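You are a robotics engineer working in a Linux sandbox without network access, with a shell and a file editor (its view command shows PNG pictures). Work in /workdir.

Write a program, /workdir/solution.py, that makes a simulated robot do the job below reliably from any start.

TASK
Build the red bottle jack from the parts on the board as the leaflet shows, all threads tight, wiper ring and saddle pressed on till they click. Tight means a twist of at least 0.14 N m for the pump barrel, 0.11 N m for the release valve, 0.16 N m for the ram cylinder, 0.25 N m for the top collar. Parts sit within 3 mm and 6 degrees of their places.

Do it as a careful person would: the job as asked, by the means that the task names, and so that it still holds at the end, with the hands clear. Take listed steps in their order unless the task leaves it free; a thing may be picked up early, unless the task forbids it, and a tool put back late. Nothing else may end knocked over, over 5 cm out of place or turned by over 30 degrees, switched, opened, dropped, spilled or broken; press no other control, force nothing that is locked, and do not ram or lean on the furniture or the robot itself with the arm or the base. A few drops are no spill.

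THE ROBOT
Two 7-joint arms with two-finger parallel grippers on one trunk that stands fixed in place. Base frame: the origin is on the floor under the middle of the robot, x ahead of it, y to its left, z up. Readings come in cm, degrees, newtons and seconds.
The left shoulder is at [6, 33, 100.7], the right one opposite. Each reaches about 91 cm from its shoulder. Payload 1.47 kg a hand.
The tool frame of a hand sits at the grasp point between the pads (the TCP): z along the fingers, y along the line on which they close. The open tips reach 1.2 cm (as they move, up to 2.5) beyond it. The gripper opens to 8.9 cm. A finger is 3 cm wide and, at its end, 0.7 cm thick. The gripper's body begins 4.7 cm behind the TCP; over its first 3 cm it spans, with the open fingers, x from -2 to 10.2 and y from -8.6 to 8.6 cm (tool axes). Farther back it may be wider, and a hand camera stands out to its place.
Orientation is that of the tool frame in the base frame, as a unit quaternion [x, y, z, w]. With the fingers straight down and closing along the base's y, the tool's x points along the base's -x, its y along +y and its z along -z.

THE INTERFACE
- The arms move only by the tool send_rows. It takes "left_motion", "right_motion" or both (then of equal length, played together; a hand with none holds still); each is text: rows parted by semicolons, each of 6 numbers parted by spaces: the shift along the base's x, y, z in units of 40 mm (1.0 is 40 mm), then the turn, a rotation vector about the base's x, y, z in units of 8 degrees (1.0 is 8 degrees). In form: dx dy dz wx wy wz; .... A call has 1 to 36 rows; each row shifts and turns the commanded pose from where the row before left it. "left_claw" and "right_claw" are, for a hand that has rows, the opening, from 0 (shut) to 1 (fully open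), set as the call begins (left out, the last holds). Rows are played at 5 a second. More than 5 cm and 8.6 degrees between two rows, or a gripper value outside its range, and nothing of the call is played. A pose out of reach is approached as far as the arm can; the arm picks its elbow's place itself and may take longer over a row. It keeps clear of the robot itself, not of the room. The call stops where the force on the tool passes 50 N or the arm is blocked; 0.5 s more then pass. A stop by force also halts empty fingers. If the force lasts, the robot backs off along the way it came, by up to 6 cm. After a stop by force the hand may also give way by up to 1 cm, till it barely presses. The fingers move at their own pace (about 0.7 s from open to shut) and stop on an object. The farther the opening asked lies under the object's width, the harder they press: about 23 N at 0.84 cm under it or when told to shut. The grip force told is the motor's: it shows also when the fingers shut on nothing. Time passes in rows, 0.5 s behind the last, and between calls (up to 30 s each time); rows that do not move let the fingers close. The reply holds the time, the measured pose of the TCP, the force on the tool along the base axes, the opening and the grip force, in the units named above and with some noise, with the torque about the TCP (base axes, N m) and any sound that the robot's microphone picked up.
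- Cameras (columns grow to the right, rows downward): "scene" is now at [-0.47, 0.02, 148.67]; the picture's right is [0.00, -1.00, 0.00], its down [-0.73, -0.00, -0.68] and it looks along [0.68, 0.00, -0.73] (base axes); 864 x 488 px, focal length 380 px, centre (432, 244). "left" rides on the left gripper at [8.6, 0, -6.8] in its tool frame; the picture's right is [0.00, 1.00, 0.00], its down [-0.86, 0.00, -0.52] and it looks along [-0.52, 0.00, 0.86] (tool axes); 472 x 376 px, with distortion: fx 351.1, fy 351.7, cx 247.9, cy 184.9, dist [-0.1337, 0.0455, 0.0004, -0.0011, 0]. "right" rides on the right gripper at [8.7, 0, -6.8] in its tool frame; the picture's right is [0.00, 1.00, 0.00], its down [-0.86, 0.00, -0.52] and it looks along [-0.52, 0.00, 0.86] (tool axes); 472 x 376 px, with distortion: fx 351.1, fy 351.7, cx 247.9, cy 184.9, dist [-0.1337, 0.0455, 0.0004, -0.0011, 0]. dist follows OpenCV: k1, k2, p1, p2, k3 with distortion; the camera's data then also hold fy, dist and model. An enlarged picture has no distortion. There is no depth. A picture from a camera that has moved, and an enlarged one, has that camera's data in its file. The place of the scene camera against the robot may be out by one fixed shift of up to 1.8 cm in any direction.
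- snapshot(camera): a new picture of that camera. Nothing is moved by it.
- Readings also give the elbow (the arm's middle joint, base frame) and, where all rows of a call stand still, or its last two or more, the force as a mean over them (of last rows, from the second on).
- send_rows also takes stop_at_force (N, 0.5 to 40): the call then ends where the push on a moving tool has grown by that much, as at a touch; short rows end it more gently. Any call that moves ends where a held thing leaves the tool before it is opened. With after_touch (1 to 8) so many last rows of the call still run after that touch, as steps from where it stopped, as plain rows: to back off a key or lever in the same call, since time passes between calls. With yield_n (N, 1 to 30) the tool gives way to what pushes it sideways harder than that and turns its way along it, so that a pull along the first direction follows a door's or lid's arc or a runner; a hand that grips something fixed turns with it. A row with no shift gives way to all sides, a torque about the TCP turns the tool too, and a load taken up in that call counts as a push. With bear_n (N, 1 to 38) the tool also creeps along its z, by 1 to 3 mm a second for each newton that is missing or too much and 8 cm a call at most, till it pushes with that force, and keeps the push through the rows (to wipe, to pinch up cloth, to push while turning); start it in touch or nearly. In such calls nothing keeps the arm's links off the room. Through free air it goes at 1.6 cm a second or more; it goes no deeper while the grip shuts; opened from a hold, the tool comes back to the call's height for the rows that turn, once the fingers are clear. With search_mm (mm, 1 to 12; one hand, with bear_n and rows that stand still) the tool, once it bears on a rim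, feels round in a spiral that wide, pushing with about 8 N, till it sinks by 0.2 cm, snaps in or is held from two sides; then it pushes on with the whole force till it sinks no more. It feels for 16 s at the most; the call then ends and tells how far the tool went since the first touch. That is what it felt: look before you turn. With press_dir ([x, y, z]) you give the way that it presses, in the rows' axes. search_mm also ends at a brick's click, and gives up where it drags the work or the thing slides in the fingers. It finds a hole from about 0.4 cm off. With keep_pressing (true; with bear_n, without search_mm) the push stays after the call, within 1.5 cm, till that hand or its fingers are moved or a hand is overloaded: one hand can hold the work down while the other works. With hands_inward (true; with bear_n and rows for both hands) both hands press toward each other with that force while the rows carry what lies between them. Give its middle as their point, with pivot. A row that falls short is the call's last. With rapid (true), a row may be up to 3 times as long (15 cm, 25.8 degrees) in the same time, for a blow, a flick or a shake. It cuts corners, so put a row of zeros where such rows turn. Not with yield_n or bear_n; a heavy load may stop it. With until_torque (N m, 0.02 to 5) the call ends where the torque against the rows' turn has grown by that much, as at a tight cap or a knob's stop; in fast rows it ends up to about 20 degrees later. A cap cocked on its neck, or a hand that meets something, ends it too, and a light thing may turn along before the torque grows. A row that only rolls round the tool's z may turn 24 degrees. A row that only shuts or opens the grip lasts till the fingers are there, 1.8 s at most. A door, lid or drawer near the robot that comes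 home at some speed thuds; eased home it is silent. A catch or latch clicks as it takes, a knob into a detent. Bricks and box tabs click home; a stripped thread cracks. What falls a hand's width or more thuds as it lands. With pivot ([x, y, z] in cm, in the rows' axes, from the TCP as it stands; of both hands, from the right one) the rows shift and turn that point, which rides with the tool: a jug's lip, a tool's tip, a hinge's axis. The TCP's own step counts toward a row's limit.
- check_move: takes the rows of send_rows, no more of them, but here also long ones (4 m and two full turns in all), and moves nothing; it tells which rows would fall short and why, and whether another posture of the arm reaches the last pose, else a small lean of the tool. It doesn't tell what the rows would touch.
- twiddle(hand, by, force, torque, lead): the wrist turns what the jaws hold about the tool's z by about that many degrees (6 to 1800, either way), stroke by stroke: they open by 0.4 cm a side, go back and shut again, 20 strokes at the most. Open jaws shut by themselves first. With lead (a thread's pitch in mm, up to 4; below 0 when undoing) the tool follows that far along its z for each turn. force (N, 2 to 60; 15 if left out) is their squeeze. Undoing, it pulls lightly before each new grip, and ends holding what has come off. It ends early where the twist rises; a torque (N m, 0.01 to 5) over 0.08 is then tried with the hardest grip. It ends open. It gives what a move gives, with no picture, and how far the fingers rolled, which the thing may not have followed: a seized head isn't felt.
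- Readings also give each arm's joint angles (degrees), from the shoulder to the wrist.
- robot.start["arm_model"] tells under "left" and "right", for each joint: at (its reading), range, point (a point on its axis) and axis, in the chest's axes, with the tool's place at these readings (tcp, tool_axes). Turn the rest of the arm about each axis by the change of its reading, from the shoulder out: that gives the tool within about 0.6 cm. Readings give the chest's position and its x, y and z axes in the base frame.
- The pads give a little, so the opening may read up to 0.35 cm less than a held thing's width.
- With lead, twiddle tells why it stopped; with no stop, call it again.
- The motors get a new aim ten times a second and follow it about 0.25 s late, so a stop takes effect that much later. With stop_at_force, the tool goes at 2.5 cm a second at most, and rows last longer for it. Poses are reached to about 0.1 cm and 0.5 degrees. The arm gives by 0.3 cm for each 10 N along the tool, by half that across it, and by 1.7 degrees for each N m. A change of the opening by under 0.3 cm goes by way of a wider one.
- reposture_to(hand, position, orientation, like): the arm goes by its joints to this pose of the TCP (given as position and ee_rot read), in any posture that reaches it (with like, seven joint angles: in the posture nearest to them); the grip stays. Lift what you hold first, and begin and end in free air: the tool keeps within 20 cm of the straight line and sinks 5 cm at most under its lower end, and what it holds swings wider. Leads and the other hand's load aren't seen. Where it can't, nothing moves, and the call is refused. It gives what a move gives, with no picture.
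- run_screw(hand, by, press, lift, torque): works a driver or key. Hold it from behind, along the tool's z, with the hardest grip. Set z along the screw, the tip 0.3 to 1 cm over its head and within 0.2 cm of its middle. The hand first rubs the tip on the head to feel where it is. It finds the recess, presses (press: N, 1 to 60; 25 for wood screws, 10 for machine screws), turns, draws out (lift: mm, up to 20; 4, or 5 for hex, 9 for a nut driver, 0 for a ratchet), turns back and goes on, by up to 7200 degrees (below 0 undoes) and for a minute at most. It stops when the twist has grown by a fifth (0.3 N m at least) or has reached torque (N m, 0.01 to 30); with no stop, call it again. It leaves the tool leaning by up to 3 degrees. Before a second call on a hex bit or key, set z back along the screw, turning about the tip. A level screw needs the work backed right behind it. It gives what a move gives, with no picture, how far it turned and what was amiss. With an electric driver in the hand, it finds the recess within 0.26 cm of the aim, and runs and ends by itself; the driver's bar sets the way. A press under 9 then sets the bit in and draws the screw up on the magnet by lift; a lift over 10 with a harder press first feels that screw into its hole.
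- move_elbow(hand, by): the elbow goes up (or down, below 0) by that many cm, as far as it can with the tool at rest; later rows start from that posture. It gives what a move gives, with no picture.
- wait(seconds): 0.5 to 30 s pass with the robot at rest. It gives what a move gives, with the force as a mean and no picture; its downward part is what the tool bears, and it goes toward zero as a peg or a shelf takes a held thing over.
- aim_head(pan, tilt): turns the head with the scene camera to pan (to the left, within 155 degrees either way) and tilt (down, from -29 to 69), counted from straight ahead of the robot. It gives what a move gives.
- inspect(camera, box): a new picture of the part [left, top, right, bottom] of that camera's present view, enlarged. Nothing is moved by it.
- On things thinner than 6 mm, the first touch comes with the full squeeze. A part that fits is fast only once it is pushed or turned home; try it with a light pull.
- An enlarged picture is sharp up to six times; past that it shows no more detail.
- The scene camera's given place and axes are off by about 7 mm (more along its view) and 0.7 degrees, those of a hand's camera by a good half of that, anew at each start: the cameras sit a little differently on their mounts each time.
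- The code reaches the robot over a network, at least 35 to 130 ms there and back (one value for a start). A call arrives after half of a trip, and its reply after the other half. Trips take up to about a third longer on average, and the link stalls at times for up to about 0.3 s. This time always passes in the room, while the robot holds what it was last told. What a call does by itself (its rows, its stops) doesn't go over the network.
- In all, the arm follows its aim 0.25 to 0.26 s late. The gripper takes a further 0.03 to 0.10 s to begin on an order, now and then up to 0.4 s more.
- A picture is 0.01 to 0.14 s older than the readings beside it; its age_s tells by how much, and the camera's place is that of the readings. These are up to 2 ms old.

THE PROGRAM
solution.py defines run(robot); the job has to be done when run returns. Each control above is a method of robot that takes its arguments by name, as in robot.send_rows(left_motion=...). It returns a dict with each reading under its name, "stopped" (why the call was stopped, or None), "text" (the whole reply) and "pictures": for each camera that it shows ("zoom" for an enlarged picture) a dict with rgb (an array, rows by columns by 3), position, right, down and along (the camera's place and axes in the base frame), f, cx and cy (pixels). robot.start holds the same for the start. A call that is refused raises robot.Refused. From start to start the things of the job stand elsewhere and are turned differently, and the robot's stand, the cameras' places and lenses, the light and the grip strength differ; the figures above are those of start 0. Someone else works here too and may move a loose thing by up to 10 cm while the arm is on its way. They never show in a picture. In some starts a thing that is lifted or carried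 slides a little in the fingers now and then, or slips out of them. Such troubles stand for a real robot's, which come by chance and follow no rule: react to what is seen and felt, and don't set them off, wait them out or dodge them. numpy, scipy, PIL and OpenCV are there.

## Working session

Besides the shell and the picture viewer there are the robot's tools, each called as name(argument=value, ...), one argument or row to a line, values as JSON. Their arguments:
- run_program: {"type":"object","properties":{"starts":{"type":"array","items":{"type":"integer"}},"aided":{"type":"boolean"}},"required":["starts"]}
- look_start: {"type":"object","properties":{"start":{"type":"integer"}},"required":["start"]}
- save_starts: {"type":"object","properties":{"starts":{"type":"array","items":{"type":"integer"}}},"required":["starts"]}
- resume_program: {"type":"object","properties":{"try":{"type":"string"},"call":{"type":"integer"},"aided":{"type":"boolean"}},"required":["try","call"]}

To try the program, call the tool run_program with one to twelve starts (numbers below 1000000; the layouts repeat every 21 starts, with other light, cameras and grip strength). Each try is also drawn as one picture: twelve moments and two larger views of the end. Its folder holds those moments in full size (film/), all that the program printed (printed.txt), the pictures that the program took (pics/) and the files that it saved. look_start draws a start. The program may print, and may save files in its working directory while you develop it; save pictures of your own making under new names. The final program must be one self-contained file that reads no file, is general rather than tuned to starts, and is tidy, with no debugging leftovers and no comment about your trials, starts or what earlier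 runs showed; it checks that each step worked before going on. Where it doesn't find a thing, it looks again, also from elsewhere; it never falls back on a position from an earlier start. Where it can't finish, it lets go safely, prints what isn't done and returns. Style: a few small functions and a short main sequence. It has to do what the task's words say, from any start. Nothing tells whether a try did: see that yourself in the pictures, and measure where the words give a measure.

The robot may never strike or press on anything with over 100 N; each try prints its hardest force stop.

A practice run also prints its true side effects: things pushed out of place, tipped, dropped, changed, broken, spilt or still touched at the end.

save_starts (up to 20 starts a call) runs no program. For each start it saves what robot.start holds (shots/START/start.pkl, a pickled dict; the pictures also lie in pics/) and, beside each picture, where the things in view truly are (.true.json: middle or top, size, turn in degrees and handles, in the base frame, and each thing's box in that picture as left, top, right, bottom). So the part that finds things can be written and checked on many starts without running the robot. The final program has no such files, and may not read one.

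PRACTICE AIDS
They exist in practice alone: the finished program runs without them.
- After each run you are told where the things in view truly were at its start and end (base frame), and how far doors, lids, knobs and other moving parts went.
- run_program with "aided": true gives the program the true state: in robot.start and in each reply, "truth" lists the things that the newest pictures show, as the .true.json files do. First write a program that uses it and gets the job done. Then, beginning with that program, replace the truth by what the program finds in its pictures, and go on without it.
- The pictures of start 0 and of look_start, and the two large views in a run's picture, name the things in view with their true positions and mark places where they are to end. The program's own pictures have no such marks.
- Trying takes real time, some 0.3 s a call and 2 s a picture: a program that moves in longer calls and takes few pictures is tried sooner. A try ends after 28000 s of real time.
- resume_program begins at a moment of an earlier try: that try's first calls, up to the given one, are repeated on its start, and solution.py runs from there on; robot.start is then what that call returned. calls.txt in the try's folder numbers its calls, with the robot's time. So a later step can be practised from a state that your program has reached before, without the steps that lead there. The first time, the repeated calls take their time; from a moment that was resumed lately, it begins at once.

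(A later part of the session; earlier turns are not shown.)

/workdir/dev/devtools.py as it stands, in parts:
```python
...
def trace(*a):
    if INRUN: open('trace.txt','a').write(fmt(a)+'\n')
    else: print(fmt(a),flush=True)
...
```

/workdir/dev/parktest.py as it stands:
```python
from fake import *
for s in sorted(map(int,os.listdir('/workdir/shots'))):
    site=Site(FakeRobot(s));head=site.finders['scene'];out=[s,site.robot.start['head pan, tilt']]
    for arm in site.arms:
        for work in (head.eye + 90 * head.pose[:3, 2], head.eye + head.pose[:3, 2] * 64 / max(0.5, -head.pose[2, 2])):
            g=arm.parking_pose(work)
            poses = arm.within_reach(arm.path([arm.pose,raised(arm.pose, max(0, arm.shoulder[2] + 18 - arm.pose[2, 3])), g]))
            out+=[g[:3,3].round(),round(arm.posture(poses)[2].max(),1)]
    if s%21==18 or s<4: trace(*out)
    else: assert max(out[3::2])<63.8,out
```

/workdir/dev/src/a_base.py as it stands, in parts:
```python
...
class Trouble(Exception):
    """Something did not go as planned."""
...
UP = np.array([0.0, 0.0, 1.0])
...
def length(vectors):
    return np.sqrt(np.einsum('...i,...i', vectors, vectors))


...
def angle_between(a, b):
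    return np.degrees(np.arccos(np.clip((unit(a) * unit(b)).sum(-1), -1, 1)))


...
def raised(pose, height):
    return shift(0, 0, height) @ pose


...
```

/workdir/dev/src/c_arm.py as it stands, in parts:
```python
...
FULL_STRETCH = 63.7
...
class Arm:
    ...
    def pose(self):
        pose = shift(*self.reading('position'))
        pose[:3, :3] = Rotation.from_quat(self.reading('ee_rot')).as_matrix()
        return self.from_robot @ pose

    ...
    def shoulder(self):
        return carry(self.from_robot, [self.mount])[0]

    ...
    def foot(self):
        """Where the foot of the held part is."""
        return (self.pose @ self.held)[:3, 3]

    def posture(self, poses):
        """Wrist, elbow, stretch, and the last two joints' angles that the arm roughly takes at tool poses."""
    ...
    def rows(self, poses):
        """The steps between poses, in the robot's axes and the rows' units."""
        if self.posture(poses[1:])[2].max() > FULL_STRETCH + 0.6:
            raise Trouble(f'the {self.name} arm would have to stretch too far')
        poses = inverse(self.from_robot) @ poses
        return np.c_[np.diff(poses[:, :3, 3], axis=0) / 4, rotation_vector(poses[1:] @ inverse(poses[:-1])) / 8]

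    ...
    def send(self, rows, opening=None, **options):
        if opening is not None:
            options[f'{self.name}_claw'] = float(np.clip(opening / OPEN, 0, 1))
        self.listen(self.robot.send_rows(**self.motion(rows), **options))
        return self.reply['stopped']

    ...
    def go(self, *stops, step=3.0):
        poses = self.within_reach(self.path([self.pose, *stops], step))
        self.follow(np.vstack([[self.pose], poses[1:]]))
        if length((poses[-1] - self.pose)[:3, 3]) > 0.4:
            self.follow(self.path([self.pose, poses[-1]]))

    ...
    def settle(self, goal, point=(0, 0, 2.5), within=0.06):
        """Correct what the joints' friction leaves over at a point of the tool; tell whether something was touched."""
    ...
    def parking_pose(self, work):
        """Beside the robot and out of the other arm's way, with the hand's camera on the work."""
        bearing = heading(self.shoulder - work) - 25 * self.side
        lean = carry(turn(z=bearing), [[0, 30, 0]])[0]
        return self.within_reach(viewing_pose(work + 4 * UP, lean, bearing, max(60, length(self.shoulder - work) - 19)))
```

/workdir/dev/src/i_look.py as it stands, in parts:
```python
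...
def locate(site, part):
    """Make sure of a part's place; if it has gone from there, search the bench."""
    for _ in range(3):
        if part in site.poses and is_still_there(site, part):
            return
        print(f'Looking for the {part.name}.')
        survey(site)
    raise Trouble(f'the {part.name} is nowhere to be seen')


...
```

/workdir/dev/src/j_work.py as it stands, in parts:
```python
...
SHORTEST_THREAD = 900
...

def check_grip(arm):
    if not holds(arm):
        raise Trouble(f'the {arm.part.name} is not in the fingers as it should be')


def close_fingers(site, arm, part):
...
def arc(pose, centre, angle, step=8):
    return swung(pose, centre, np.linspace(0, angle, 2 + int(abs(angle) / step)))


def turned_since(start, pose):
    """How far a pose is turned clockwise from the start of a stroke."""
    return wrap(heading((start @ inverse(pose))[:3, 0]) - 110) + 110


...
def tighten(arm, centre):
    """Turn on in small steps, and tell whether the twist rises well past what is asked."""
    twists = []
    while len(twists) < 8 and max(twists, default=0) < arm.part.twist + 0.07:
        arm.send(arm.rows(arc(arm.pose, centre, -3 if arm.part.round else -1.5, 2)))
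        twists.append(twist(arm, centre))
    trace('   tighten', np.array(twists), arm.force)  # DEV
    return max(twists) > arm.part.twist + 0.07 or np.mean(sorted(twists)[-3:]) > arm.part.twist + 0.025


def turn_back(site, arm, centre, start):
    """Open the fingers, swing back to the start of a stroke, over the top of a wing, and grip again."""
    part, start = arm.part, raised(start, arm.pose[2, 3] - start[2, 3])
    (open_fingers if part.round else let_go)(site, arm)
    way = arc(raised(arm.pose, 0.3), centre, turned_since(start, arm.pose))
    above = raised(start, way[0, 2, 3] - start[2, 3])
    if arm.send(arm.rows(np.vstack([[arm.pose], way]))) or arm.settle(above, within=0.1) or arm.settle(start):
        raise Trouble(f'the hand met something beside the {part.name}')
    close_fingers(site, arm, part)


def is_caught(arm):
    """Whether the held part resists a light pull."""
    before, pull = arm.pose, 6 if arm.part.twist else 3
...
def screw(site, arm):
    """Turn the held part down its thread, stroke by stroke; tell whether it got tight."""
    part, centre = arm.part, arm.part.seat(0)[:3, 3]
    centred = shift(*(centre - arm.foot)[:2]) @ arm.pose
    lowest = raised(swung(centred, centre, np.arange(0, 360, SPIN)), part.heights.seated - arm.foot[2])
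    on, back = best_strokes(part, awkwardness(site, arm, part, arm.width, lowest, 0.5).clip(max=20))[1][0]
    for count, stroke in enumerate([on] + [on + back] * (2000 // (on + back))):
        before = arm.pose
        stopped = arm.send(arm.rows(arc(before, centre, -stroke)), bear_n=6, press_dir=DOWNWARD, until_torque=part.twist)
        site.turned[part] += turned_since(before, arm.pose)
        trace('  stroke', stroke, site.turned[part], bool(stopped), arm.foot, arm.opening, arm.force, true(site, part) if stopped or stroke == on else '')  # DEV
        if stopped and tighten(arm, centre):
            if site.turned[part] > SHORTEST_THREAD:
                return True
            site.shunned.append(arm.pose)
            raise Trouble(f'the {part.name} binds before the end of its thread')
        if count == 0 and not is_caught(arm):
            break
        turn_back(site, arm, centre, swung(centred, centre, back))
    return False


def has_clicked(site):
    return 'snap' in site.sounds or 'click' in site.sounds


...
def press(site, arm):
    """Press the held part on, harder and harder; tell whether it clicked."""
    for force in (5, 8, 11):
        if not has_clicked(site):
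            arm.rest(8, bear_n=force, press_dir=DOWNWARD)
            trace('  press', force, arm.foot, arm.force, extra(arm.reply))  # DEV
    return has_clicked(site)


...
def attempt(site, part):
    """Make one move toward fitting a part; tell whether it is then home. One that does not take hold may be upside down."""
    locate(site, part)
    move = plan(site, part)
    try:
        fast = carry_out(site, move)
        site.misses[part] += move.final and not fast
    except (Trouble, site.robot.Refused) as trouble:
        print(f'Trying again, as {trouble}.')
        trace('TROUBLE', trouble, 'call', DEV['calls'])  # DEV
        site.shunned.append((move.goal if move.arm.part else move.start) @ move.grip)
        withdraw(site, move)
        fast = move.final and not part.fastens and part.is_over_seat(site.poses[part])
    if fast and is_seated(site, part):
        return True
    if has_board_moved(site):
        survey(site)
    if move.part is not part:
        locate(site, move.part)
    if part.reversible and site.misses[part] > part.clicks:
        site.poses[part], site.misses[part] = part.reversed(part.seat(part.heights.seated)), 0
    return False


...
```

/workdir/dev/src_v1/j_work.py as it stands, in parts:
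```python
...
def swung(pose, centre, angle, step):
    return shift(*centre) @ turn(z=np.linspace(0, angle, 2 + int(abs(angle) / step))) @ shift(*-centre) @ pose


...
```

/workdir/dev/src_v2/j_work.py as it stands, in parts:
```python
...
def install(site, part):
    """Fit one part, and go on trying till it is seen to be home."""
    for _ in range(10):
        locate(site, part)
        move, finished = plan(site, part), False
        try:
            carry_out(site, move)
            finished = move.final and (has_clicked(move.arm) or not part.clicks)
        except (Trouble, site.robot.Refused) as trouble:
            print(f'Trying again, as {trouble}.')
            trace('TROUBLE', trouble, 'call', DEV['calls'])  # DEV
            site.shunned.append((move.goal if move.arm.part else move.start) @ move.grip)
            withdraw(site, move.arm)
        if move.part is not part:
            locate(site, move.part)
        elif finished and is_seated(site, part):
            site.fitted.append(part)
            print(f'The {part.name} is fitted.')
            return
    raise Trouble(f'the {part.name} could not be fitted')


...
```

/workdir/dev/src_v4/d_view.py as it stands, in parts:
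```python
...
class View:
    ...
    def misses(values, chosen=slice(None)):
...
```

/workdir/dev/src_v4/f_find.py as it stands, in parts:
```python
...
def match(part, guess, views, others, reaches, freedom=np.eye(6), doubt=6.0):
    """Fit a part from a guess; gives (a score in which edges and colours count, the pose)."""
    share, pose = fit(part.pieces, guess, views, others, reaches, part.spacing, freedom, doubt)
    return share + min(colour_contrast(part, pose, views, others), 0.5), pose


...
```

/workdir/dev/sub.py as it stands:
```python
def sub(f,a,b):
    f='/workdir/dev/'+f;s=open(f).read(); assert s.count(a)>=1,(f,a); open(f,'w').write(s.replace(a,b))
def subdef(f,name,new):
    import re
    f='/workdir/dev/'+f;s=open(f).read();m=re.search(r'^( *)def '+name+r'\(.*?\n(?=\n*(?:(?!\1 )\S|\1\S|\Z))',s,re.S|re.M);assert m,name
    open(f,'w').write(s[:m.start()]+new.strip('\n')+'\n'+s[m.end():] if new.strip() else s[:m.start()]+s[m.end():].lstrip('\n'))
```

```bash
cd /workdir/dev; cat > t.py <<'E'
from sub import *
sub('src/c_arm.py',"max(60, length(self.shoulder - work) - 19)","np.clip(length(self.shoulder - work) - 19, 60, 78)")
sub('src/c_arm.py',"""        for _ in range(3):
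            excess = (self.posture(poses)[2] - FULL_STRETCH + 0.1).clip(0)
""","""        for _ in range(10):
            excess = (self.posture(poses)[2] - FULL_STRETCH + 0.1).clip(0)
            if excess.max() < 0.02:
                break
""")
sub('src/i_look.py',"""    for arm in site.arms:
        arm.go(raised(arm.pose, max(0, arm.shoulder[2] + 18 - arm.pose[2, 3])), arm.parking_pose(head.eye + 90 * head.pose[:3, 2]))
""","""    for arm in site.arms:
        ahead = np.r_[(head.eye + 88 * head.pose[:3, 2])[:2], arm.shoulder[2] - 14]
        arm.go(raised(arm.pose, max(0, arm.shoulder[2] + 18 - arm.pose[2, 3])), arm.parking_pose(ahead))
""")
subdef('src/j_work.py','turn_back','''
def turn_back(site, arm, centre, start):
    """Open the fingers, swing back to the start of a stroke, over the top of a wing, and grip again."""
    part = arm.part
    lowest = np.interp(site.turned[part], (0, SHORTEST_THREAD), (part.heights.free, part.heights.seated)) - 0.1
    start = raised(start, arm.pose[2, 3] - start[2, 3] + max(0, lowest - arm.foot[2]))
    (open_fingers if part.round else let_go)(site, arm)
    way = arc(raised(arm.pose, 0.3), centre, turned_since(start, arm.pose))
    above = raised(start, way[0, 2, 3] - start[2, 3])
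    if arm.send(arm.rows(np.vstack([[arm.pose], way]))) or arm.settle(above, within=0.1) or arm.settle(start):
        raise Trouble(f'the hand met something beside the {part.name}')
    close_fingers(site, arm, part)
''')
sub('src/j_work.py','''    """Turn the held part down its thread, stroke by stroke; tell whether it got tight."""
''','''    """Turn the held part down its thread, stroke by stroke; tell whether it got tight.

    A part that came held from the side is only started, to be gripped anew from above."""
''')
sub('src/j_work.py','''    for count, stroke in enumerate([on]''','''    only_start = not site.turned[part] and angle_between(arm.pose[:3, 2], -UP) > 45
    for count, stroke in enumerate([on]''')
sub('src/j_work.py','''        if stopped and tighten(arm, centre):''','''        check_grip(arm)
        if stopped and tighten(arm, centre):''')
sub('src/j_work.py','''            break
        turn_back(site, arm, centre, swung(centred, centre, back))
    return False''','''            break
        if only_start:
            return False
        turn_back(site, arm, centre, swung(centred, centre, back))
    site.misses[part] += 1
    return False''')
sub('src/j_work.py','''# DEV
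    return has_clicked(site)''','''# DEV
    site.misses[arm.part] += not has_clicked(site)
    return has_clicked(site)''')
sub('src/j_work.py',"        site.misses[part] += move.final and not fast\n","")
sub('parktest.py',"(head.eye + 90 * head.pose[:3, 2], head.eye + head.pose[:3, 2] * 64 / max(0.5, -head.pose[2, 2]))","[np.r_[(head.eye + 88 * head.pose[:3, 2])[:2], arm.shoulder[2] - 14]]")
E
python t.py; python parktest.py; cd ../runs; python - <<'E'
import re,glob,collections,numpy as np
W=collections.defaultdict(list);T=collections.defaultdict(list);F=collections.defaultdict(list)
for f in sorted(glob.glob('/workdir/runs/02[0-8]_*/trace.txt')):
    for l in open(f):
        m=re.match(r'([a-z ]+) (left|right) pitch',l)
        if m: p=m[1]
        m=re.match(r' stroke \d+ (\S+) (\w+) \[(.*?)\] (\S+) \[(.*?)\]',l)
        if m: W[p].append(float(m[4]));last=m;F[p].append(np.hypot(*map(float,m[5].split()[:2])))
        m=re.match(r' tighten \[(.*?)\]',l)
        if m: T[p].append((round(float(last[1])),max(map(float,m[1].split())),len(m[1].split())))
for p in W: print(p,np.percentile(W[p],[0,1,50,99,100]),'lat',np.percentile(F[p],[50,90,99,100]).round(1),sorted(T[p],key=lambda t:t[1])[:5],max(t[1] for t in T[p]),np.percentile([t[0] for t in T[p]],[0,5,50,100]))
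E
```

```text
0 [0.1, 47.2] [ 36. 35. 118.] 50.8 [ 37. -35. 118.] 52.0
1 [-1.7, 44.9] [ 39. 33. 118.] 51.0 [ 38. -36. 118.] 51.4
2 [0.2, 45.0] [ 38. 35. 118.] 53.3 [ 39. -34. 118.] 51.3
3 [-6.6, 41.9] [ 44. 27. 118.] 54.7 [ 37. -39. 118.] 51.5
18 [39.3, 42.6] [ 6. 52. 118.] 48.2 [ 46. -5. 124.] 57.7
39 [36.0, 46.7] [ 6. 51. 118.] 50.5 [ 43. -6. 121.] 57.6
60 [44.5, 34.7] [ 8. 54. 118.] 52.5 [ 49. 1. 127.] 60.8
81 [34.7, 43.0] [ 11. 52. 118.] 48.6 [ 46. -8. 123.] 60.7
102 [33.1, 42.9] [ 12. 52. 118.] 54.1 [ 46. -9. 123.] 60.2
123 [41.1, 43.5] [ 4. 51. 118.] 49.5 [ 45. -4. 124.] 59.7
144 [45.6, 42.2] [ 1. 50. 118.] 55.2 [ 45. -2. 126.] 60.8
pump barrel [0.     1.97   2.03   2.2156 2.23  ] lat [2.3 4.8 7.1 9. ] [(1095, 0.14, 8), (1079, 0.18, 8), (1065, 0.19, 8), (1074, 0.2, 8), (1072, 0.21, 8)] 0.32 [1065.  1072.7 1086.  1151. ]
release valve [0.64 0.65 0.68 0.72 0.74] lat [2.  4.  5.4 6.9] [(232, 0.03, 8), (1064, 0.15, 8), (1061, 0.15, 8), (1067, 0.17, 8), (1065, 0.17, 8)] 0.5 [ 232.   1061.45 1067.   1118.  ]
ram cylinder [2.83  2.836 2.89  3.03  3.03 ] lat [1.9 3.8 5.8 6.7] [(1071, 0.23, 1), (1067, 0.23, 8), (1078, 0.23, 2), (1085, 0.23, 3), (1066, 0.24, 3)] 0.38 [1060.  1065.1 1075.  1106. ]
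top collar [5.48 5.49 5.56 5.63 5.63] lat [1.8 3.5 5.2 5.6] [(1464, 0.32, 1), (1468, 0.33, 3), (1466, 0.33, 1), (1452, 0.33, 3), (1471, 0.34, 1)] 0.42 [1452. 1456. 1468. 1499.]
```

```bash
cd /workdir/runs; python - <<'E'
import re,glob,collections,numpy as np
for f in sorted(glob.glob('/workdir/runs/02[0-8]_*/trace.txt')):
    for l in open(f):
        m=re.match(r'([a-z ]+) (left|right) pitch (\S+)',l)
        if m: p,pi=m[1],m[3]
        if l.startswith(' shut'): ff=l.split()[-1]
        m=re.match(r' tighten \[(.*?)\]',l)
        if m and len(m[1].split())>=6: print(f[14:-10],p,pi,ff,m[1])
E
grep -h "^ shut" 02[0-8]_*/trace.txt | awk '{print int($NF)}' | sort -n | uniq -c | awk '{printf "%s×%s ",$2,$1}'
```

```text
020_start21 release valve 20.0 27.8 0.03 0.01 0.01 0. 0.02 0.01 0.02 0.01
020_start23 pump barrel -10.0 28.3 0.1 0.13 0.15 0.16 0.18 0.26
020_start24 pump barrel -0.0 28.2 0.08 0.12 0.14 0.17 0.18 0.2 0.2 0.21
020_start24 release valve -0.0 27.4 0.11 0.13 0.12 0.15 0.14 0.16 0.18 0.16
020_start31 pump barrel -10.0 27.8 0.08 0.15 0.18 0.18 0.18 0.19 0.27
020_start31 release valve -10.0 28.1 0.08 0.09 0.09 0.11 0.12 0.13 0.15 0.15
020_start34 pump barrel -10.0 27.5 0.15 0.14 0.15 0.16 0.18 0.24
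020_start34 release valve -0.0 27.7 0.1 0.1 0.12 0.14 0.16 0.18 0.16 0.18
020_start37 release valve -0.0 27.6 0.11 0.11 0.13 0.15 0.15 0.18 0.18
020_start39 release valve -0.0 27.9 0.11 0.12 0.13 0.15 0.15 0.14 0.17 0.17
020_start39 ram cylinder -0.0 28.4  0.04 -0.03 0.08 0.11 0.13 0.22 0.24
021_start27 release valve -0.0 27.6 0.04 0.12 0.14 0.17 0.17 0.17 0.17 0.18
021_start29 pump barrel 10.0 27.7 0.12 0.19 0.16 0.17 0.17 0.22
021_start29 release valve -0.0 27.9 0.11 0.12 0.15 0.15 0.15 0.18
021_start38 pump barrel -0.0 27.7 0.14 0.15 0.17 0.19 0.15 0.26
021_start38 release valve -0.0 27.6 0.1 0.12 0.13 0.14 0.15 0.18
021_start41 release valve -0.0 27.3 0.05 0.08 0.1 0.12 0.11 0.11 0.15 0.14
021_start41 ram cylinder -0.0 28.1  0.19 0.23 0.16 0.16 0.1 -0.03 0.05 0.23
022_start25 pump barrel -0.0 28.0 0.12 0.16 0.13 0.18 0.18 0.27
022_start30 release valve -0.0 27.5 0.1 0.09 0.12 0.17 0.14 0.18 0.17 0.18
022_start36 pump barrel -0.0 27.8 0.11 0.14 0.18 0.18 0.17 0.31
022_start36 ram cylinder -0.0 28.3  0.09 0.01 -0.01 0.15 0.18 0.2 0.24
022_start40 release valve -0.0 27.8 0.1 0.12 0.13 0.15 0.14 0.15 0.18
022_start43 pump barrel -0.0 26.8  0.08 0.09 0.06 -0.03 -0.02 -0.01 0.09 0.14
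022_start43 release valve -0.0 26.2 0.12 0.14 0.13 0.14 0.16 0.18
022_start54 pump barrel -20.0 27.7  0.18 0.19 0.06 0.1 0.07 0.05 -0. -0.01
022_start54 release valve -0.0 28.1 0.09 0.11 0.13 0.17 0.14 0.17 0.18 0.18
028_start35 pump barrel 10.0 27.0 0.13 0.12 0.17 0.17 0.18 0.21 0.17 0.17
028_start35 release valve -0.0 26.9 0.09 0.12 0.13 0.14 0.14 0.19
028_start44 pump barrel -10.0 22.8 0.18 0.15 0.1 0.11 0.08 0.04 0.05 0.03
028_start44 release valve -0.0 23.0 0.11 0.12 0.12 0.14 0.17 0.18
028_start50 release valve -0.0 28.1 0.1 0.15 0.16 0.17 0.15 0.18
028_start52 pump barrel -0.0 25.8 0.14 0.12 0.15 0.19 0.15 0.22
028_start53 pump barrel 10.0 27.7 0.09 0.1 0.11 0.16 0.14 0.14 0.15 0.2 
028_start53 release valve -0.0 27.6 0.09 0.13 0.14 0.16 0.16 0.16 0.19
028_start53 top collar -0.0 27.9 0.24 0.25 0.3 0.28 0.23 0.07 0.27 0.35
028_start58 release valve -0.0 27.7 0.11 0.14 0.11 0.15 0.16 0.16 0.16 0.17
22×6 23×6 24×2 25×11 26×31 27×169 28×110 
```

```bash
cd /workdir/dev; python - <<'E'
from sub import *
sub('src/j_work.py',"while len(twists) < 8 and","while len(twists) < 12 and")
sub('src/j_work.py',"arm.part.twist + 0.025","arm.part.twist + 0.035")
E
./build.sh dev
```

```text
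1814 ../solution.py
```

run_program(
  starts=[60,71,45,47,48,55,59],
  aided=true,
)

```text
start 60: the program ran to its end; ended at 2037 s after 1354 calls; force stops 0; side effects: none; picture: runs/030_start60/film.png
truly, at the start (base frame, cm): check valve middle [38.8, 58.5, 88.3], turned -31.0 degrees; pump plunger middle [47.1, 34.4, 88.7], turned -109.0 degrees; tank seal middle [27.9, 62.6, 88.9], turned -45.0 degrees; oil tank middle [43.7, 79.4, 88.7], turned -41.0 degrees; ram middle [57.8, 45.4, 94.5], turned -45.0 degrees; pump barrel middle [46.4, 40.9, 89.7], turned 89.0 degrees; release valve middle [33.4, 56.4, 89.4], turned -45.0 degrees; ram cylinder middle [37.0, 43.4, 91.6], turned 168.0 degrees; top collar middle [63.1, 22.6, 88.2], turned 112.0 degrees; wiper ring middle [38.3, 50.4, 89.0], turned -45.0 degrees; saddle middle [70.0, 28.2, 87.1], turned 153.0 degrees; vice screw bar middle [61.4, 6.9, 90.6], turned to 0.0 degrees (shut 0.0, open 200.0); jack base middle [48.1, 53.8, 89.1], turned -45.0 degrees; jack board middle [45.6, 51.3, 87.7], turned -45.0 degrees; vice jaw middle [66.6, 12.2, 93.0], slid to 0.0 (shut 0.0, open 8.0); sanding block middle [53.0, 70.7, 87.5], turned 13.0 degrees
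truly, at the end (base frame, cm): pump plunger middle [51.7, 50.0, 93.9], turned -14.0 degrees; tank seal middle [48.1, 53.8, 89.7], turned 120.0 degrees; oil tank middle [48.0, 53.7, 94.8], turned 138.0 degrees; ram middle [48.1, 53.7, 96.5], turned 157.0 degrees; pump barrel middle [51.7, 50.0, 92.5], turned 5.0 degrees; release valve middle [44.5, 57.5, 90.3], turned 130.0 degrees; top collar middle [48.1, 53.7, 100.8], turned 97.0 degrees; wiper ring middle [48.1, 53.7, 102.6], turned -178.0 degrees; saddle middle [48.1, 53.7, 103.6], turned 155.0 degrees; vice screw bar middle [61.4, 6.9, 90.6], turned to 0.0 degrees (shut 0.0, open 200.0); vice jaw middle [66.6, 12.2, 93.0], slid to 0.0 (shut 0.0, open 8.0); jack leaflet middle [8.9, 88.6, 99.3], turned -50.0 degrees
truly, parts that move: vice screw bar turns from 0 (shut) to 200 (open) degrees: 0 at the start, 0 to 0 on the way, 0 at the end; vice jaw slides from 0 (shut) to 80 (open) mm: 0 at the start, 0 to 0 on the way, 0 at the end; tool drawer slides from 0 (shut) to 320 (open) mm: 0 at the start, 0 to 0 on the way, 0 at the end; rag drawer slides from 0 (shut) to 320 (open) mm: 0 at the start, 0 to 0 on the way, 0 at the end
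The check valve is fitted.
The pump barrel is fitted.
The pump plunger is fitted.
The release valve is fitted.
The ram cylinder is fitted.
The tank seal is fitted.
The oil tank is fitted.
The ram is fitted.
The top collar is fitted.
The wiper ring is fitted.
Trying again, as the saddle does not come up.
The saddle slipped out of the fingers.
Trying again, as the left arm did not get there (stopped in row 6 (left hand): the held thing left the tool; the commanded pose is now the measured one).
The saddle slipped out of the fingers.
Looking for the saddle.
The saddle is fitted.

start 71: the program ran to its end; ended at 1589 s after 1106 calls; force stops 0; side effects: none; picture: runs/030_start71/film.png
truly, at the start (base frame, cm): check valve middle [56.9, -25.7, 88.3], turned 25.0 degrees; pump plunger middle [57.5, -17.1, 90.1], turned 96.0 degrees; tank seal middle [54.0, 14.5, 88.9], turned -90.0 degrees; oil tank middle [61.3, 12.1, 92.2], turned 12.0 degrees; ram middle [63.0, -18.8, 94.5], turned -90.0 degrees; pump barrel middle [58.7, -38.1, 87.1], turned -177.0 degrees; release valve middle [53.5, 6.2, 89.4], turned -90.0 degrees; ram cylinder middle [70.7, 17.0, 91.6], turned 149.0 degrees; top collar middle [67.3, -28.6, 88.6], turned -14.0 degrees; wiper ring middle [52.7, -1.5, 89.0], turned -90.0 degrees; saddle middle [70.9, -10.7, 87.1], turned -92.0 degrees; jack board middle [58.5, -6.0, 87.7], turned -90.0 degrees; jack base middle [62.0, -6.0, 89.1], turned -90.0 degrees; vice jaw middle [45.7, -48.5, 93.0], slid to 0.0 (shut 0.0, open 8.0); vice screw bar middle [38.3, -48.5, 90.6], turned to 0.0 degrees (shut 0.0, open 200.0); jack leaflet middle [58.8, 46.2, 99.3], turned -87.0 degrees
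truly, at the end (base frame, cm): pump plunger middle [61.9, -11.2, 93.9], turned 176.0 degrees; tank seal middle [61.9, -6.0, 89.7], turned -145.0 degrees; oil tank middle [61.9, -6.0, 94.8], turned 65.0 degrees; ram middle [62.0, -6.0, 96.5], turned 6.0 degrees; pump barrel middle [61.9, -11.2, 92.5], turned -118.0 degrees; release valve middle [62.0, -0.8, 90.3], turned 92.0 degrees; ram cylinder middle [62.0, -6.0, 95.0], turned 175.0 degrees; top collar middle [62.0, -6.0, 100.8], turned 115.0 degrees; wiper ring middle [62.0, -6.0, 102.6], turned -111.0 degrees; saddle middle [62.0, -6.0, 103.6], turned -138.0 degrees; vice jaw middle [45.7, -48.5, 93.0], slid to 0.0 (shut 0.0, open 8.0); vice screw bar middle [38.3, -48.5, 90.6], turned to 0.0 degrees (shut 0.0, open 200.0); jack leaflet middle [58.8, 46.2, 99.3], turned -87.0 degrees
truly, parts that move: vice jaw slides from 0 (shut) to 80 (open) mm: 0 at the start, 0 to 0 on the way, 0 at the end; vice screw bar turns from 0 (shut) to 200 (open) degrees: 0 at the start, 0 to 0 on the way, 0 at the end; rag drawer slides from 0 (shut) to 320 (open) mm: 0 at the start, 0 to 0 on the way, 0 at the end; tool drawer slides from 0 (shut) to 320 (open) mm: 0 at the start, 0 to 0 on the way, 0 at the end
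The check valve is fitted.
The pump barrel is fitted.
The pump plunger is fitted.
The release valve is fitted.
The ram cylinder is fitted.
The tank seal is fitted.
The oil tank is fitted.
The ram is fitted.
The top collar is fitted.
The wiper ring is fitted.
The saddle is fitted.

start 45: the program ran to its end; ended at 1199 s after 872 calls; force stops 0; side effects: bj cylinder is still touched; picture: runs/030_start45/film.png
truly, at the start (base frame, cm): check valve middle [63.3, 3.0, 88.3], turned -142.0 degrees; pump plunger middle [55.1, -42.4, 88.7], turned 134.0 degrees; tank seal middle [59.0, 9.5, 88.9], turned -90.0 degrees; oil tank middle [68.0, 10.5, 92.2], turned -90.0 degrees; ram middle [68.0, -23.8, 94.5], turned -90.0 degrees; pump barrel middle [60.2, -18.7, 89.7], turned 122.0 degrees; release valve middle [58.5, 1.2, 89.4], turned -90.0 degrees; ram cylinder middle [75.0, 23.2, 87.4], turned -20.0 degrees; top collar middle [76.6, -22.6, 87.2], turned -68.0 degrees; wiper ring middle [57.7, -6.5, 89.0], turned -90.0 degrees; saddle middle [62.9, 16.9, 88.5], turned -26.0 degrees; jack board middle [63.5, -11.0, 87.7], turned -90.0 degrees; jack base middle [67.0, -11.0, 89.1], turned -90.0 degrees
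truly, at the end (base frame, cm): check valve middle [66.9, -16.1, 89.1], turned -104.0 degrees; tank seal middle [59.1, 9.5, 88.9], turned -90.0 degrees; oil tank middle [68.1, 10.5, 92.2], turned -90.0 degrees; ram middle [68.0, -23.8, 94.5], turned -90.0 degrees; pump barrel middle [67.0, -16.1, 92.5], turned -154.0 degrees; release valve middle [67.1, -5.7, 90.3], turned 89.0 degrees; ram cylinder middle [67.0, -10.9, 95.0], turned -124.0 degrees; top collar middle [76.6, -22.6, 87.2], turned -68.0 degrees; wiper ring middle [57.7, -6.5, 89.0], turned -90.0 degrees; saddle middle [63.0, 16.9, 88.5], turned -26.0 degrees; jack base middle [67.0, -10.9, 89.1], turned -90.0 degrees; jack board middle [63.5, -11.0, 87.7], turned -90.0 degrees; sanding block middle [82.5, -2.5, 87.5], turned -32.0 degrees; steel base plate middle [86.0, -14.5, 86.5], turned -90.0 degrees; nut middle [92.0, -1.0, 86.5], turned -90.0 degrees; nut middle [93.0, -4.5, 86.5], turned -70.0 degrees
truly, parts that move: vice screw bar turns from 0 (shut) to 200 (open) degrees: 0 at the start, 0 to 0 on the way, 0 at the end; vice jaw slides from 0 (shut) to 80 (open) mm: 0 at the start, 0 to 0 on the way, 0 at the end; rag drawer slides from 0 (shut) to 320 (open) mm: 0 at the start, 0 to 0 on the way, 0 at the end; tool drawer slides from 0 (shut) to 320 (open) mm: 0 at the start, 0 to 0 on the way, 0 at the end
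The check valve is fitted.
The pump barrel is fitted.
The pump plunger is fitted.
The release valve is fitted.
Trying again, as the right arm would have to stretch too far.
Stopped, as the right arm would have to stretch too far. Not fitted: ram cylinder, tank seal, oil tank, ram, top collar, wiper ring, saddle

start 47: the program ran to its end; ended at 2420 s after 1681 calls; force stops 0; side effects: none; picture: runs/030_start47/film.png
truly, at the start (base frame, cm): check valve middle [41.8, 15.8, 86.7], turned -90.0 degrees; pump plunger middle [66.2, -8.4, 88.7], turned -174.0 degrees; tank seal middle [49.0, 24.5, 88.9], turned -90.0 degrees; oil tank middle [60.5, 27.3, 92.2], turned 27.0 degrees; ram middle [58.0, -8.8, 94.5], turned -90.0 degrees; pump barrel middle [62.1, -10.4, 89.7], turned -27.0 degrees; release valve middle [48.5, 16.2, 89.4], turned -90.0 degrees; ram cylinder middle [54.2, 15.0, 93.0], turned -108.0 degrees; top collar middle [58.3, -26.9, 87.2], turned 162.0 degrees; wiper ring middle [47.7, 8.5, 89.0], turned -90.0 degrees; saddle middle [67.5, 1.3, 87.1], turned -39.0 degrees; vice jaw middle [40.8, -38.5, 93.0], slid to 0.0 (shut 0.0, open 8.0); vice screw bar middle [33.3, -38.5, 90.6], turned to 0.0 degrees (shut 0.0, open 200.0); jack board middle [53.5, 4.0, 87.7], turned -90.0 degrees; jack base middle [57.0, 4.0, 89.1], turned -90.0 degrees
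truly, at the end (base frame, cm): pump plunger middle [56.9, -1.1, 93.9], turned -60.0 degrees; tank seal middle [56.9, 4.1, 89.7], turned 55.0 degrees; oil tank middle [56.9, 4.1, 94.8], turned -166.0 degrees; ram middle [57.0, 4.1, 96.5], turned -82.0 degrees; pump barrel middle [57.0, -1.1, 92.5], turned -139.0 degrees; release valve middle [57.1, 9.3, 90.3], turned -83.0 degrees; ram cylinder middle [57.0, 4.1, 95.0], turned -109.0 degrees; top collar middle [57.0, 4.1, 100.8], turned 143.0 degrees; wiper ring middle [57.0, 4.1, 102.6], turned -20.0 degrees; saddle middle [57.0, 4.1, 103.6], turned 6.0 degrees; vice jaw middle [40.8, -38.5, 93.0], slid to 0.0 (shut 0.0, open 8.0); vice screw bar middle [33.3, -38.5, 90.6], turned to 0.0 degrees (shut 0.0, open 200.0); jack leaflet middle [55.7, 59.5, 99.3], turned -90.0 degrees
truly, parts that move: vice jaw slides from 0 (shut) to 80 (open) mm: 0 at the start, 0 to 0 on the way, 0 at the end; vice screw bar turns from 0 (shut) to 200 (open) degrees: 0 at the start, 0 to 0 on the way, 0 at the end; rag drawer slides from 0 (shut) to 320 (open) mm: 0 at the start, 0 to 0 on the way, 0 at the end; tool drawer slides from 0 (shut) to 320 (open) mm: 0 at the start, 0 to 0 on the way, 0 at the end
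The check valve is fitted.
The pump barrel is fitted.
The pump plunger is fitted.
Trying again, as the left arm did not get there (stopped in row 5 (left hand): the held thing left the tool; the commanded pose is now the measured one).
The release valve slipped out of the fingers.
Looking for the release valve.
Trying again, as the release valve is no longer where it was.
Trying again, as the release valve is not in the fingers as it should be.
The release valve is fitted.
The ram cylinder is fitted.
The tank seal is fitted.
The oil tank is fitted.
The ram is fitted.
Trying again, as the right arm did not get there (stopped in row 7 (right hand): the held thing left the tool; the commanded pose is now the measured one).
The top collar slipped out of the fingers.
Looking for the top collar.
The top collar is fitted.
The wiper ring is fitted.
The saddle is fitted.

start 48: the program ran to its end; ended at 1970 s after 1503 calls; force stops 0; side effects: none; picture: runs/030_start48/film.png
truly, at the start (base frame, cm): check valve middle [58.3, -1.2, 88.3], turned 93.0 degrees; pump plunger middle [51.3, -14.9, 88.7], turned 5.0 degrees; tank seal middle [59.0, 19.5, 88.9], turned -90.0 degrees; oil tank middle [69.5, 21.8, 92.2], turned -166.0 degrees; ram middle [68.0, -13.8, 94.5], turned -90.0 degrees; pump barrel middle [51.9, -31.6, 88.3], turned -167.0 degrees; release valve middle [58.5, 11.2, 89.4], turned -90.0 degrees; ram cylinder middle [63.0, 26.4, 93.0], turned -10.0 degrees; top collar middle [70.7, -29.8, 88.4], turned 52.0 degrees; wiper ring middle [57.7, 3.5, 89.0], turned -90.0 degrees; saddle middle [54.6, 10.7, 88.5], turned -40.0 degrees; vice screw bar middle [43.3, -43.5, 90.6], turned to 0.0 degrees (shut 0.0, open 200.0);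 vice jaw middle [50.7, -43.5, 93.0], slid to 0.0 (shut 0.0, open 8.0); jack board middle [63.5, -1.0, 87.7], turned -90.0 degrees
truly, at the end (base frame, cm): check valve middle [66.9, -6.2, 89.1], turned 162.0 degrees; pump plunger middle [66.9, -6.1, 93.9], turned -76.0 degrees; tank seal middle [67.0, -0.9, 89.7], turned 87.0 degrees; oil tank middle [67.1, -1.0, 94.8], turned -146.0 degrees; ram middle [67.0, -1.0, 96.5], turned -127.0 degrees; pump barrel middle [67.0, -6.2, 92.5], turned -68.0 degrees; release valve middle [67.1, 4.3, 90.3], turned -91.0 degrees; ram cylinder middle [67.0, -1.0, 95.0], turned 3.0 degrees; top collar middle [67.0, -1.0, 100.8], turned 178.0 degrees; wiper ring middle [67.0, -1.0, 102.6], turned -108.0 degrees; saddle middle [67.0, -1.0, 103.6], turned 63.0 degrees; vice jaw middle [50.7, -43.5, 93.0], slid to 0.0 (shut 0.0, open 8.0); vice screw bar middle [43.3, -43.5, 90.6], turned to 0.0 degrees (shut 0.0, open 200.0); jack leaflet middle [64.1, 55.4, 99.3], turned -91.0 degrees
truly, parts that move: vice screw bar turns from 0 (shut) to 200 (open) degrees: 0 at the start, 0 to 0 on the way, 0 at the end; vice jaw slides from 0 (shut) to 80 (open) mm: 0 at the start, 0 to 0 on the way, 0 at the end; rag drawer slides from 0 (shut) to 320 (open) mm: 0 at the start, 0 to 0 on the way, 0 at the end; tool drawer slides from 0 (shut) to 320 (open) mm: 0 at the start, 0 to 0 on the way, 0 at the end
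Trying again, as the check valve is no longer where it was.
Looking for the check valve.
The check valve is fitted.
The pump barrel is fitted.
The pump plunger is fitted.
The release valve is fitted.
The ram cylinder is fitted.
The tank seal is fitted.
The oil tank is fitted.
The ram is fitted.
Trying again, as the fingers did not close on the top collar.
The top collar is fitted.
The wiper ring is fitted.
The saddle is fitted.

start 55: the program ran to its end; ended at 2085 s after 1504 calls; force stops 0; side effects: none; picture: runs/030_start55/film.png
truly, at the start (base frame, cm): check valve middle [70.3, -0.1, 86.8], turned -90.0 degrees; pump plunger middle [49.9, -25.6, 88.7], turned 141.0 degrees; tank seal middle [54.0, 24.5, 88.9], turned -90.0 degrees; oil tank middle [77.4, 22.9, 88.7], turned 85.0 degrees; ram middle [63.0, -8.8, 94.5], turned -90.0 degrees; pump barrel middle [59.9, 14.0, 89.7], turned 12.0 degrees; release valve middle [53.5, 16.2, 89.4], turned -90.0 degrees; ram cylinder middle [46.6, 16.7, 91.6], turned 130.0 degrees; top collar middle [67.2, -22.6, 88.6], turned -47.0 degrees; wiper ring middle [52.7, 8.5, 89.0], turned -90.0 degrees; saddle middle [47.0, 0.2, 87.1], turned 78.0 degrees; vice jaw middle [45.7, -38.5, 93.0], slid to 0.0 (shut 0.0, open 8.0); vice screw bar middle [38.3, -38.5, 90.6], turned to 0.0 degrees (shut 0.0, open 200.0); jack board middle [58.5, 4.0, 87.7], turned -90.0 degrees; jack base middle [62.0, 4.0, 89.1], turned -90.0 degrees
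truly, at the end (base frame, cm): pump plunger middle [61.9, -1.2, 93.9], turned -110.0 degrees; tank seal middle [62.0, 4.0, 89.7], turned 71.0 degrees; oil tank middle [62.0, 4.0, 94.8], turned 67.0 degrees; ram middle [62.0, 4.0, 96.5], turned -78.0 degrees; pump barrel middle [61.9, -1.2, 92.5], turned -113.0 degrees; release valve middle [62.1, 9.2, 90.3], turned -95.0 degrees; ram cylinder middle [62.0, 4.0, 95.0], turned -103.0 degrees; top collar middle [62.0, 4.0, 100.8], turned 53.0 degrees; wiper ring middle [62.0, 4.0, 102.6], turned -49.0 degrees; saddle middle [62.0, 4.0, 103.6], turned 37.0 degrees; vice jaw middle [45.7, -38.5, 93.0], slid to 0.0 (shut 0.0, open 8.0); vice screw bar middle [38.3, -38.5, 90.6], turned to 0.0 degrees (shut 0.0, open 200.0); jack leaflet middle [57.3, 61.6, 99.3], turned -91.0 degrees
truly, parts that move: vice jaw slides from 0 (shut) to 80 (open) mm: 0 at the start, 0 to 0 on the way, 0 at the end; vice screw bar turns from 0 (shut) to 200 (open) degrees: 0 at the start, 0 to 0 on the way, 0 at the end; rag drawer slides from 0 (shut) to 320 (open) mm: 0 at the start, 0 to 0 on the way, 0 at the end; tool drawer slides from 0 (shut) to 320 (open) mm: 0 at the start, 0 to 0 on the way, 0 at the end
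The check valve is fitted.
The pump barrel is fitted.
The pump plunger is fitted.
The release valve is fitted.
The ram cylinder is fitted.
The tank seal is fitted.
The oil tank is fitted.
The ram is fitted.
Trying again, as the top collar is no longer where it was.
Looking for the top collar.
The top collar is fitted.
The wiper ring is fitted.
The saddle is fitted.

start 59: the program ran to its end; ended at 1852 s after 1288 calls; force stops 0; side effects: none; picture: runs/030_start59/film.png
truly, at the start (base frame, cm): check valve middle [70.7, -27.9, 86.9], turned -151.0 degrees; pump plunger middle [67.4, -10.4, 90.1], turned -132.0 degrees; tank seal middle [54.0, 19.5, 88.9], turned -90.0 degrees; oil tank middle [73.8, 18.1, 88.7], turned 69.0 degrees; ram middle [63.0, -13.8, 94.5], turned -90.0 degrees; pump barrel middle [47.2, -27.2, 88.3], turned 106.0 degrees; release valve middle [53.5, 11.2, 89.4], turned -90.0 degrees; ram cylinder middle [54.0, 26.2, 93.0], turned -109.0 degrees; top collar middle [61.9, -30.4, 88.2], turned 148.0 degrees; wiper ring middle [52.7, 3.5, 89.0], turned -90.0 degrees; saddle middle [50.2, -2.9, 88.5], turned 86.0 degrees; vice screw bar middle [38.3, -43.5, 90.6], turned to 0.0 degrees (shut 0.0, open 200.0); vice jaw middle [45.7, -43.5, 93.0], slid to 0.0 (shut 0.0, open 8.0); jack board middle [58.5, -1.0, 87.7], turned -90.0 degrees; jack base middle [62.0, -1.0, 89.1], turned -90.0 degrees
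truly, at the end (base frame, cm): pump plunger middle [61.9, -6.3, 93.9], turned 65.0 degrees; tank seal middle [62.0, -1.1, 89.7], turned 67.0 degrees; oil tank middle [62.0, -1.1, 94.8], turned 25.0 degrees; ram middle [62.0, -1.1, 96.5], turned 0.0 degrees; pump barrel middle [61.9, -6.3, 92.5], turned -49.0 degrees; release valve middle [62.1, 4.1, 90.3], turned 84.0 degrees; ram cylinder middle [62.0, -1.1, 95.0], turned 79.0 degrees; top collar middle [62.0, -1.1, 100.8], turned -70.0 degrees; wiper ring middle [62.0, -1.1, 102.6], turned -105.0 degrees; saddle middle [62.0, -1.1, 103.6], turned -24.0 degrees; vice jaw middle [45.7, -43.5, 93.0], slid to 0.0 (shut 0.0, open 8.0); vice screw bar middle [38.3, -43.5, 90.6], turned to 0.0 degrees (shut 0.0, open 200.0); jack leaflet middle [58.0, 56.3, 99.3], turned -91.0 degrees
truly, parts that move: vice screw bar turns from 0 (shut) to 200 (open) degrees: 0 at the start, 0 to 0 on the way, 0 at the end; vice jaw slides from 0 (shut) to 80 (open) mm: 0 at the start, 0 to 0 on the way, 0 at the end; rag drawer slides from 0 (shut) to 320 (open) mm: 0 at the start, 0 to 0 on the way, 0 at the end; tool drawer slides from 0 (shut) to 320 (open) mm: 0 at the start, 0 to 0 on the way, 0 at the end
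The check valve is fitted.
The pump barrel is fitted.
The pump plunger is fitted.
The release valve is fitted.
The ram cylinder is fitted.
The tank seal is fitted.
The oil tank is fitted.
The ram is fitted.
Looking for the top collar.
The top collar is fitted.
The wiper ring is fitted.
The saddle is fitted.
```

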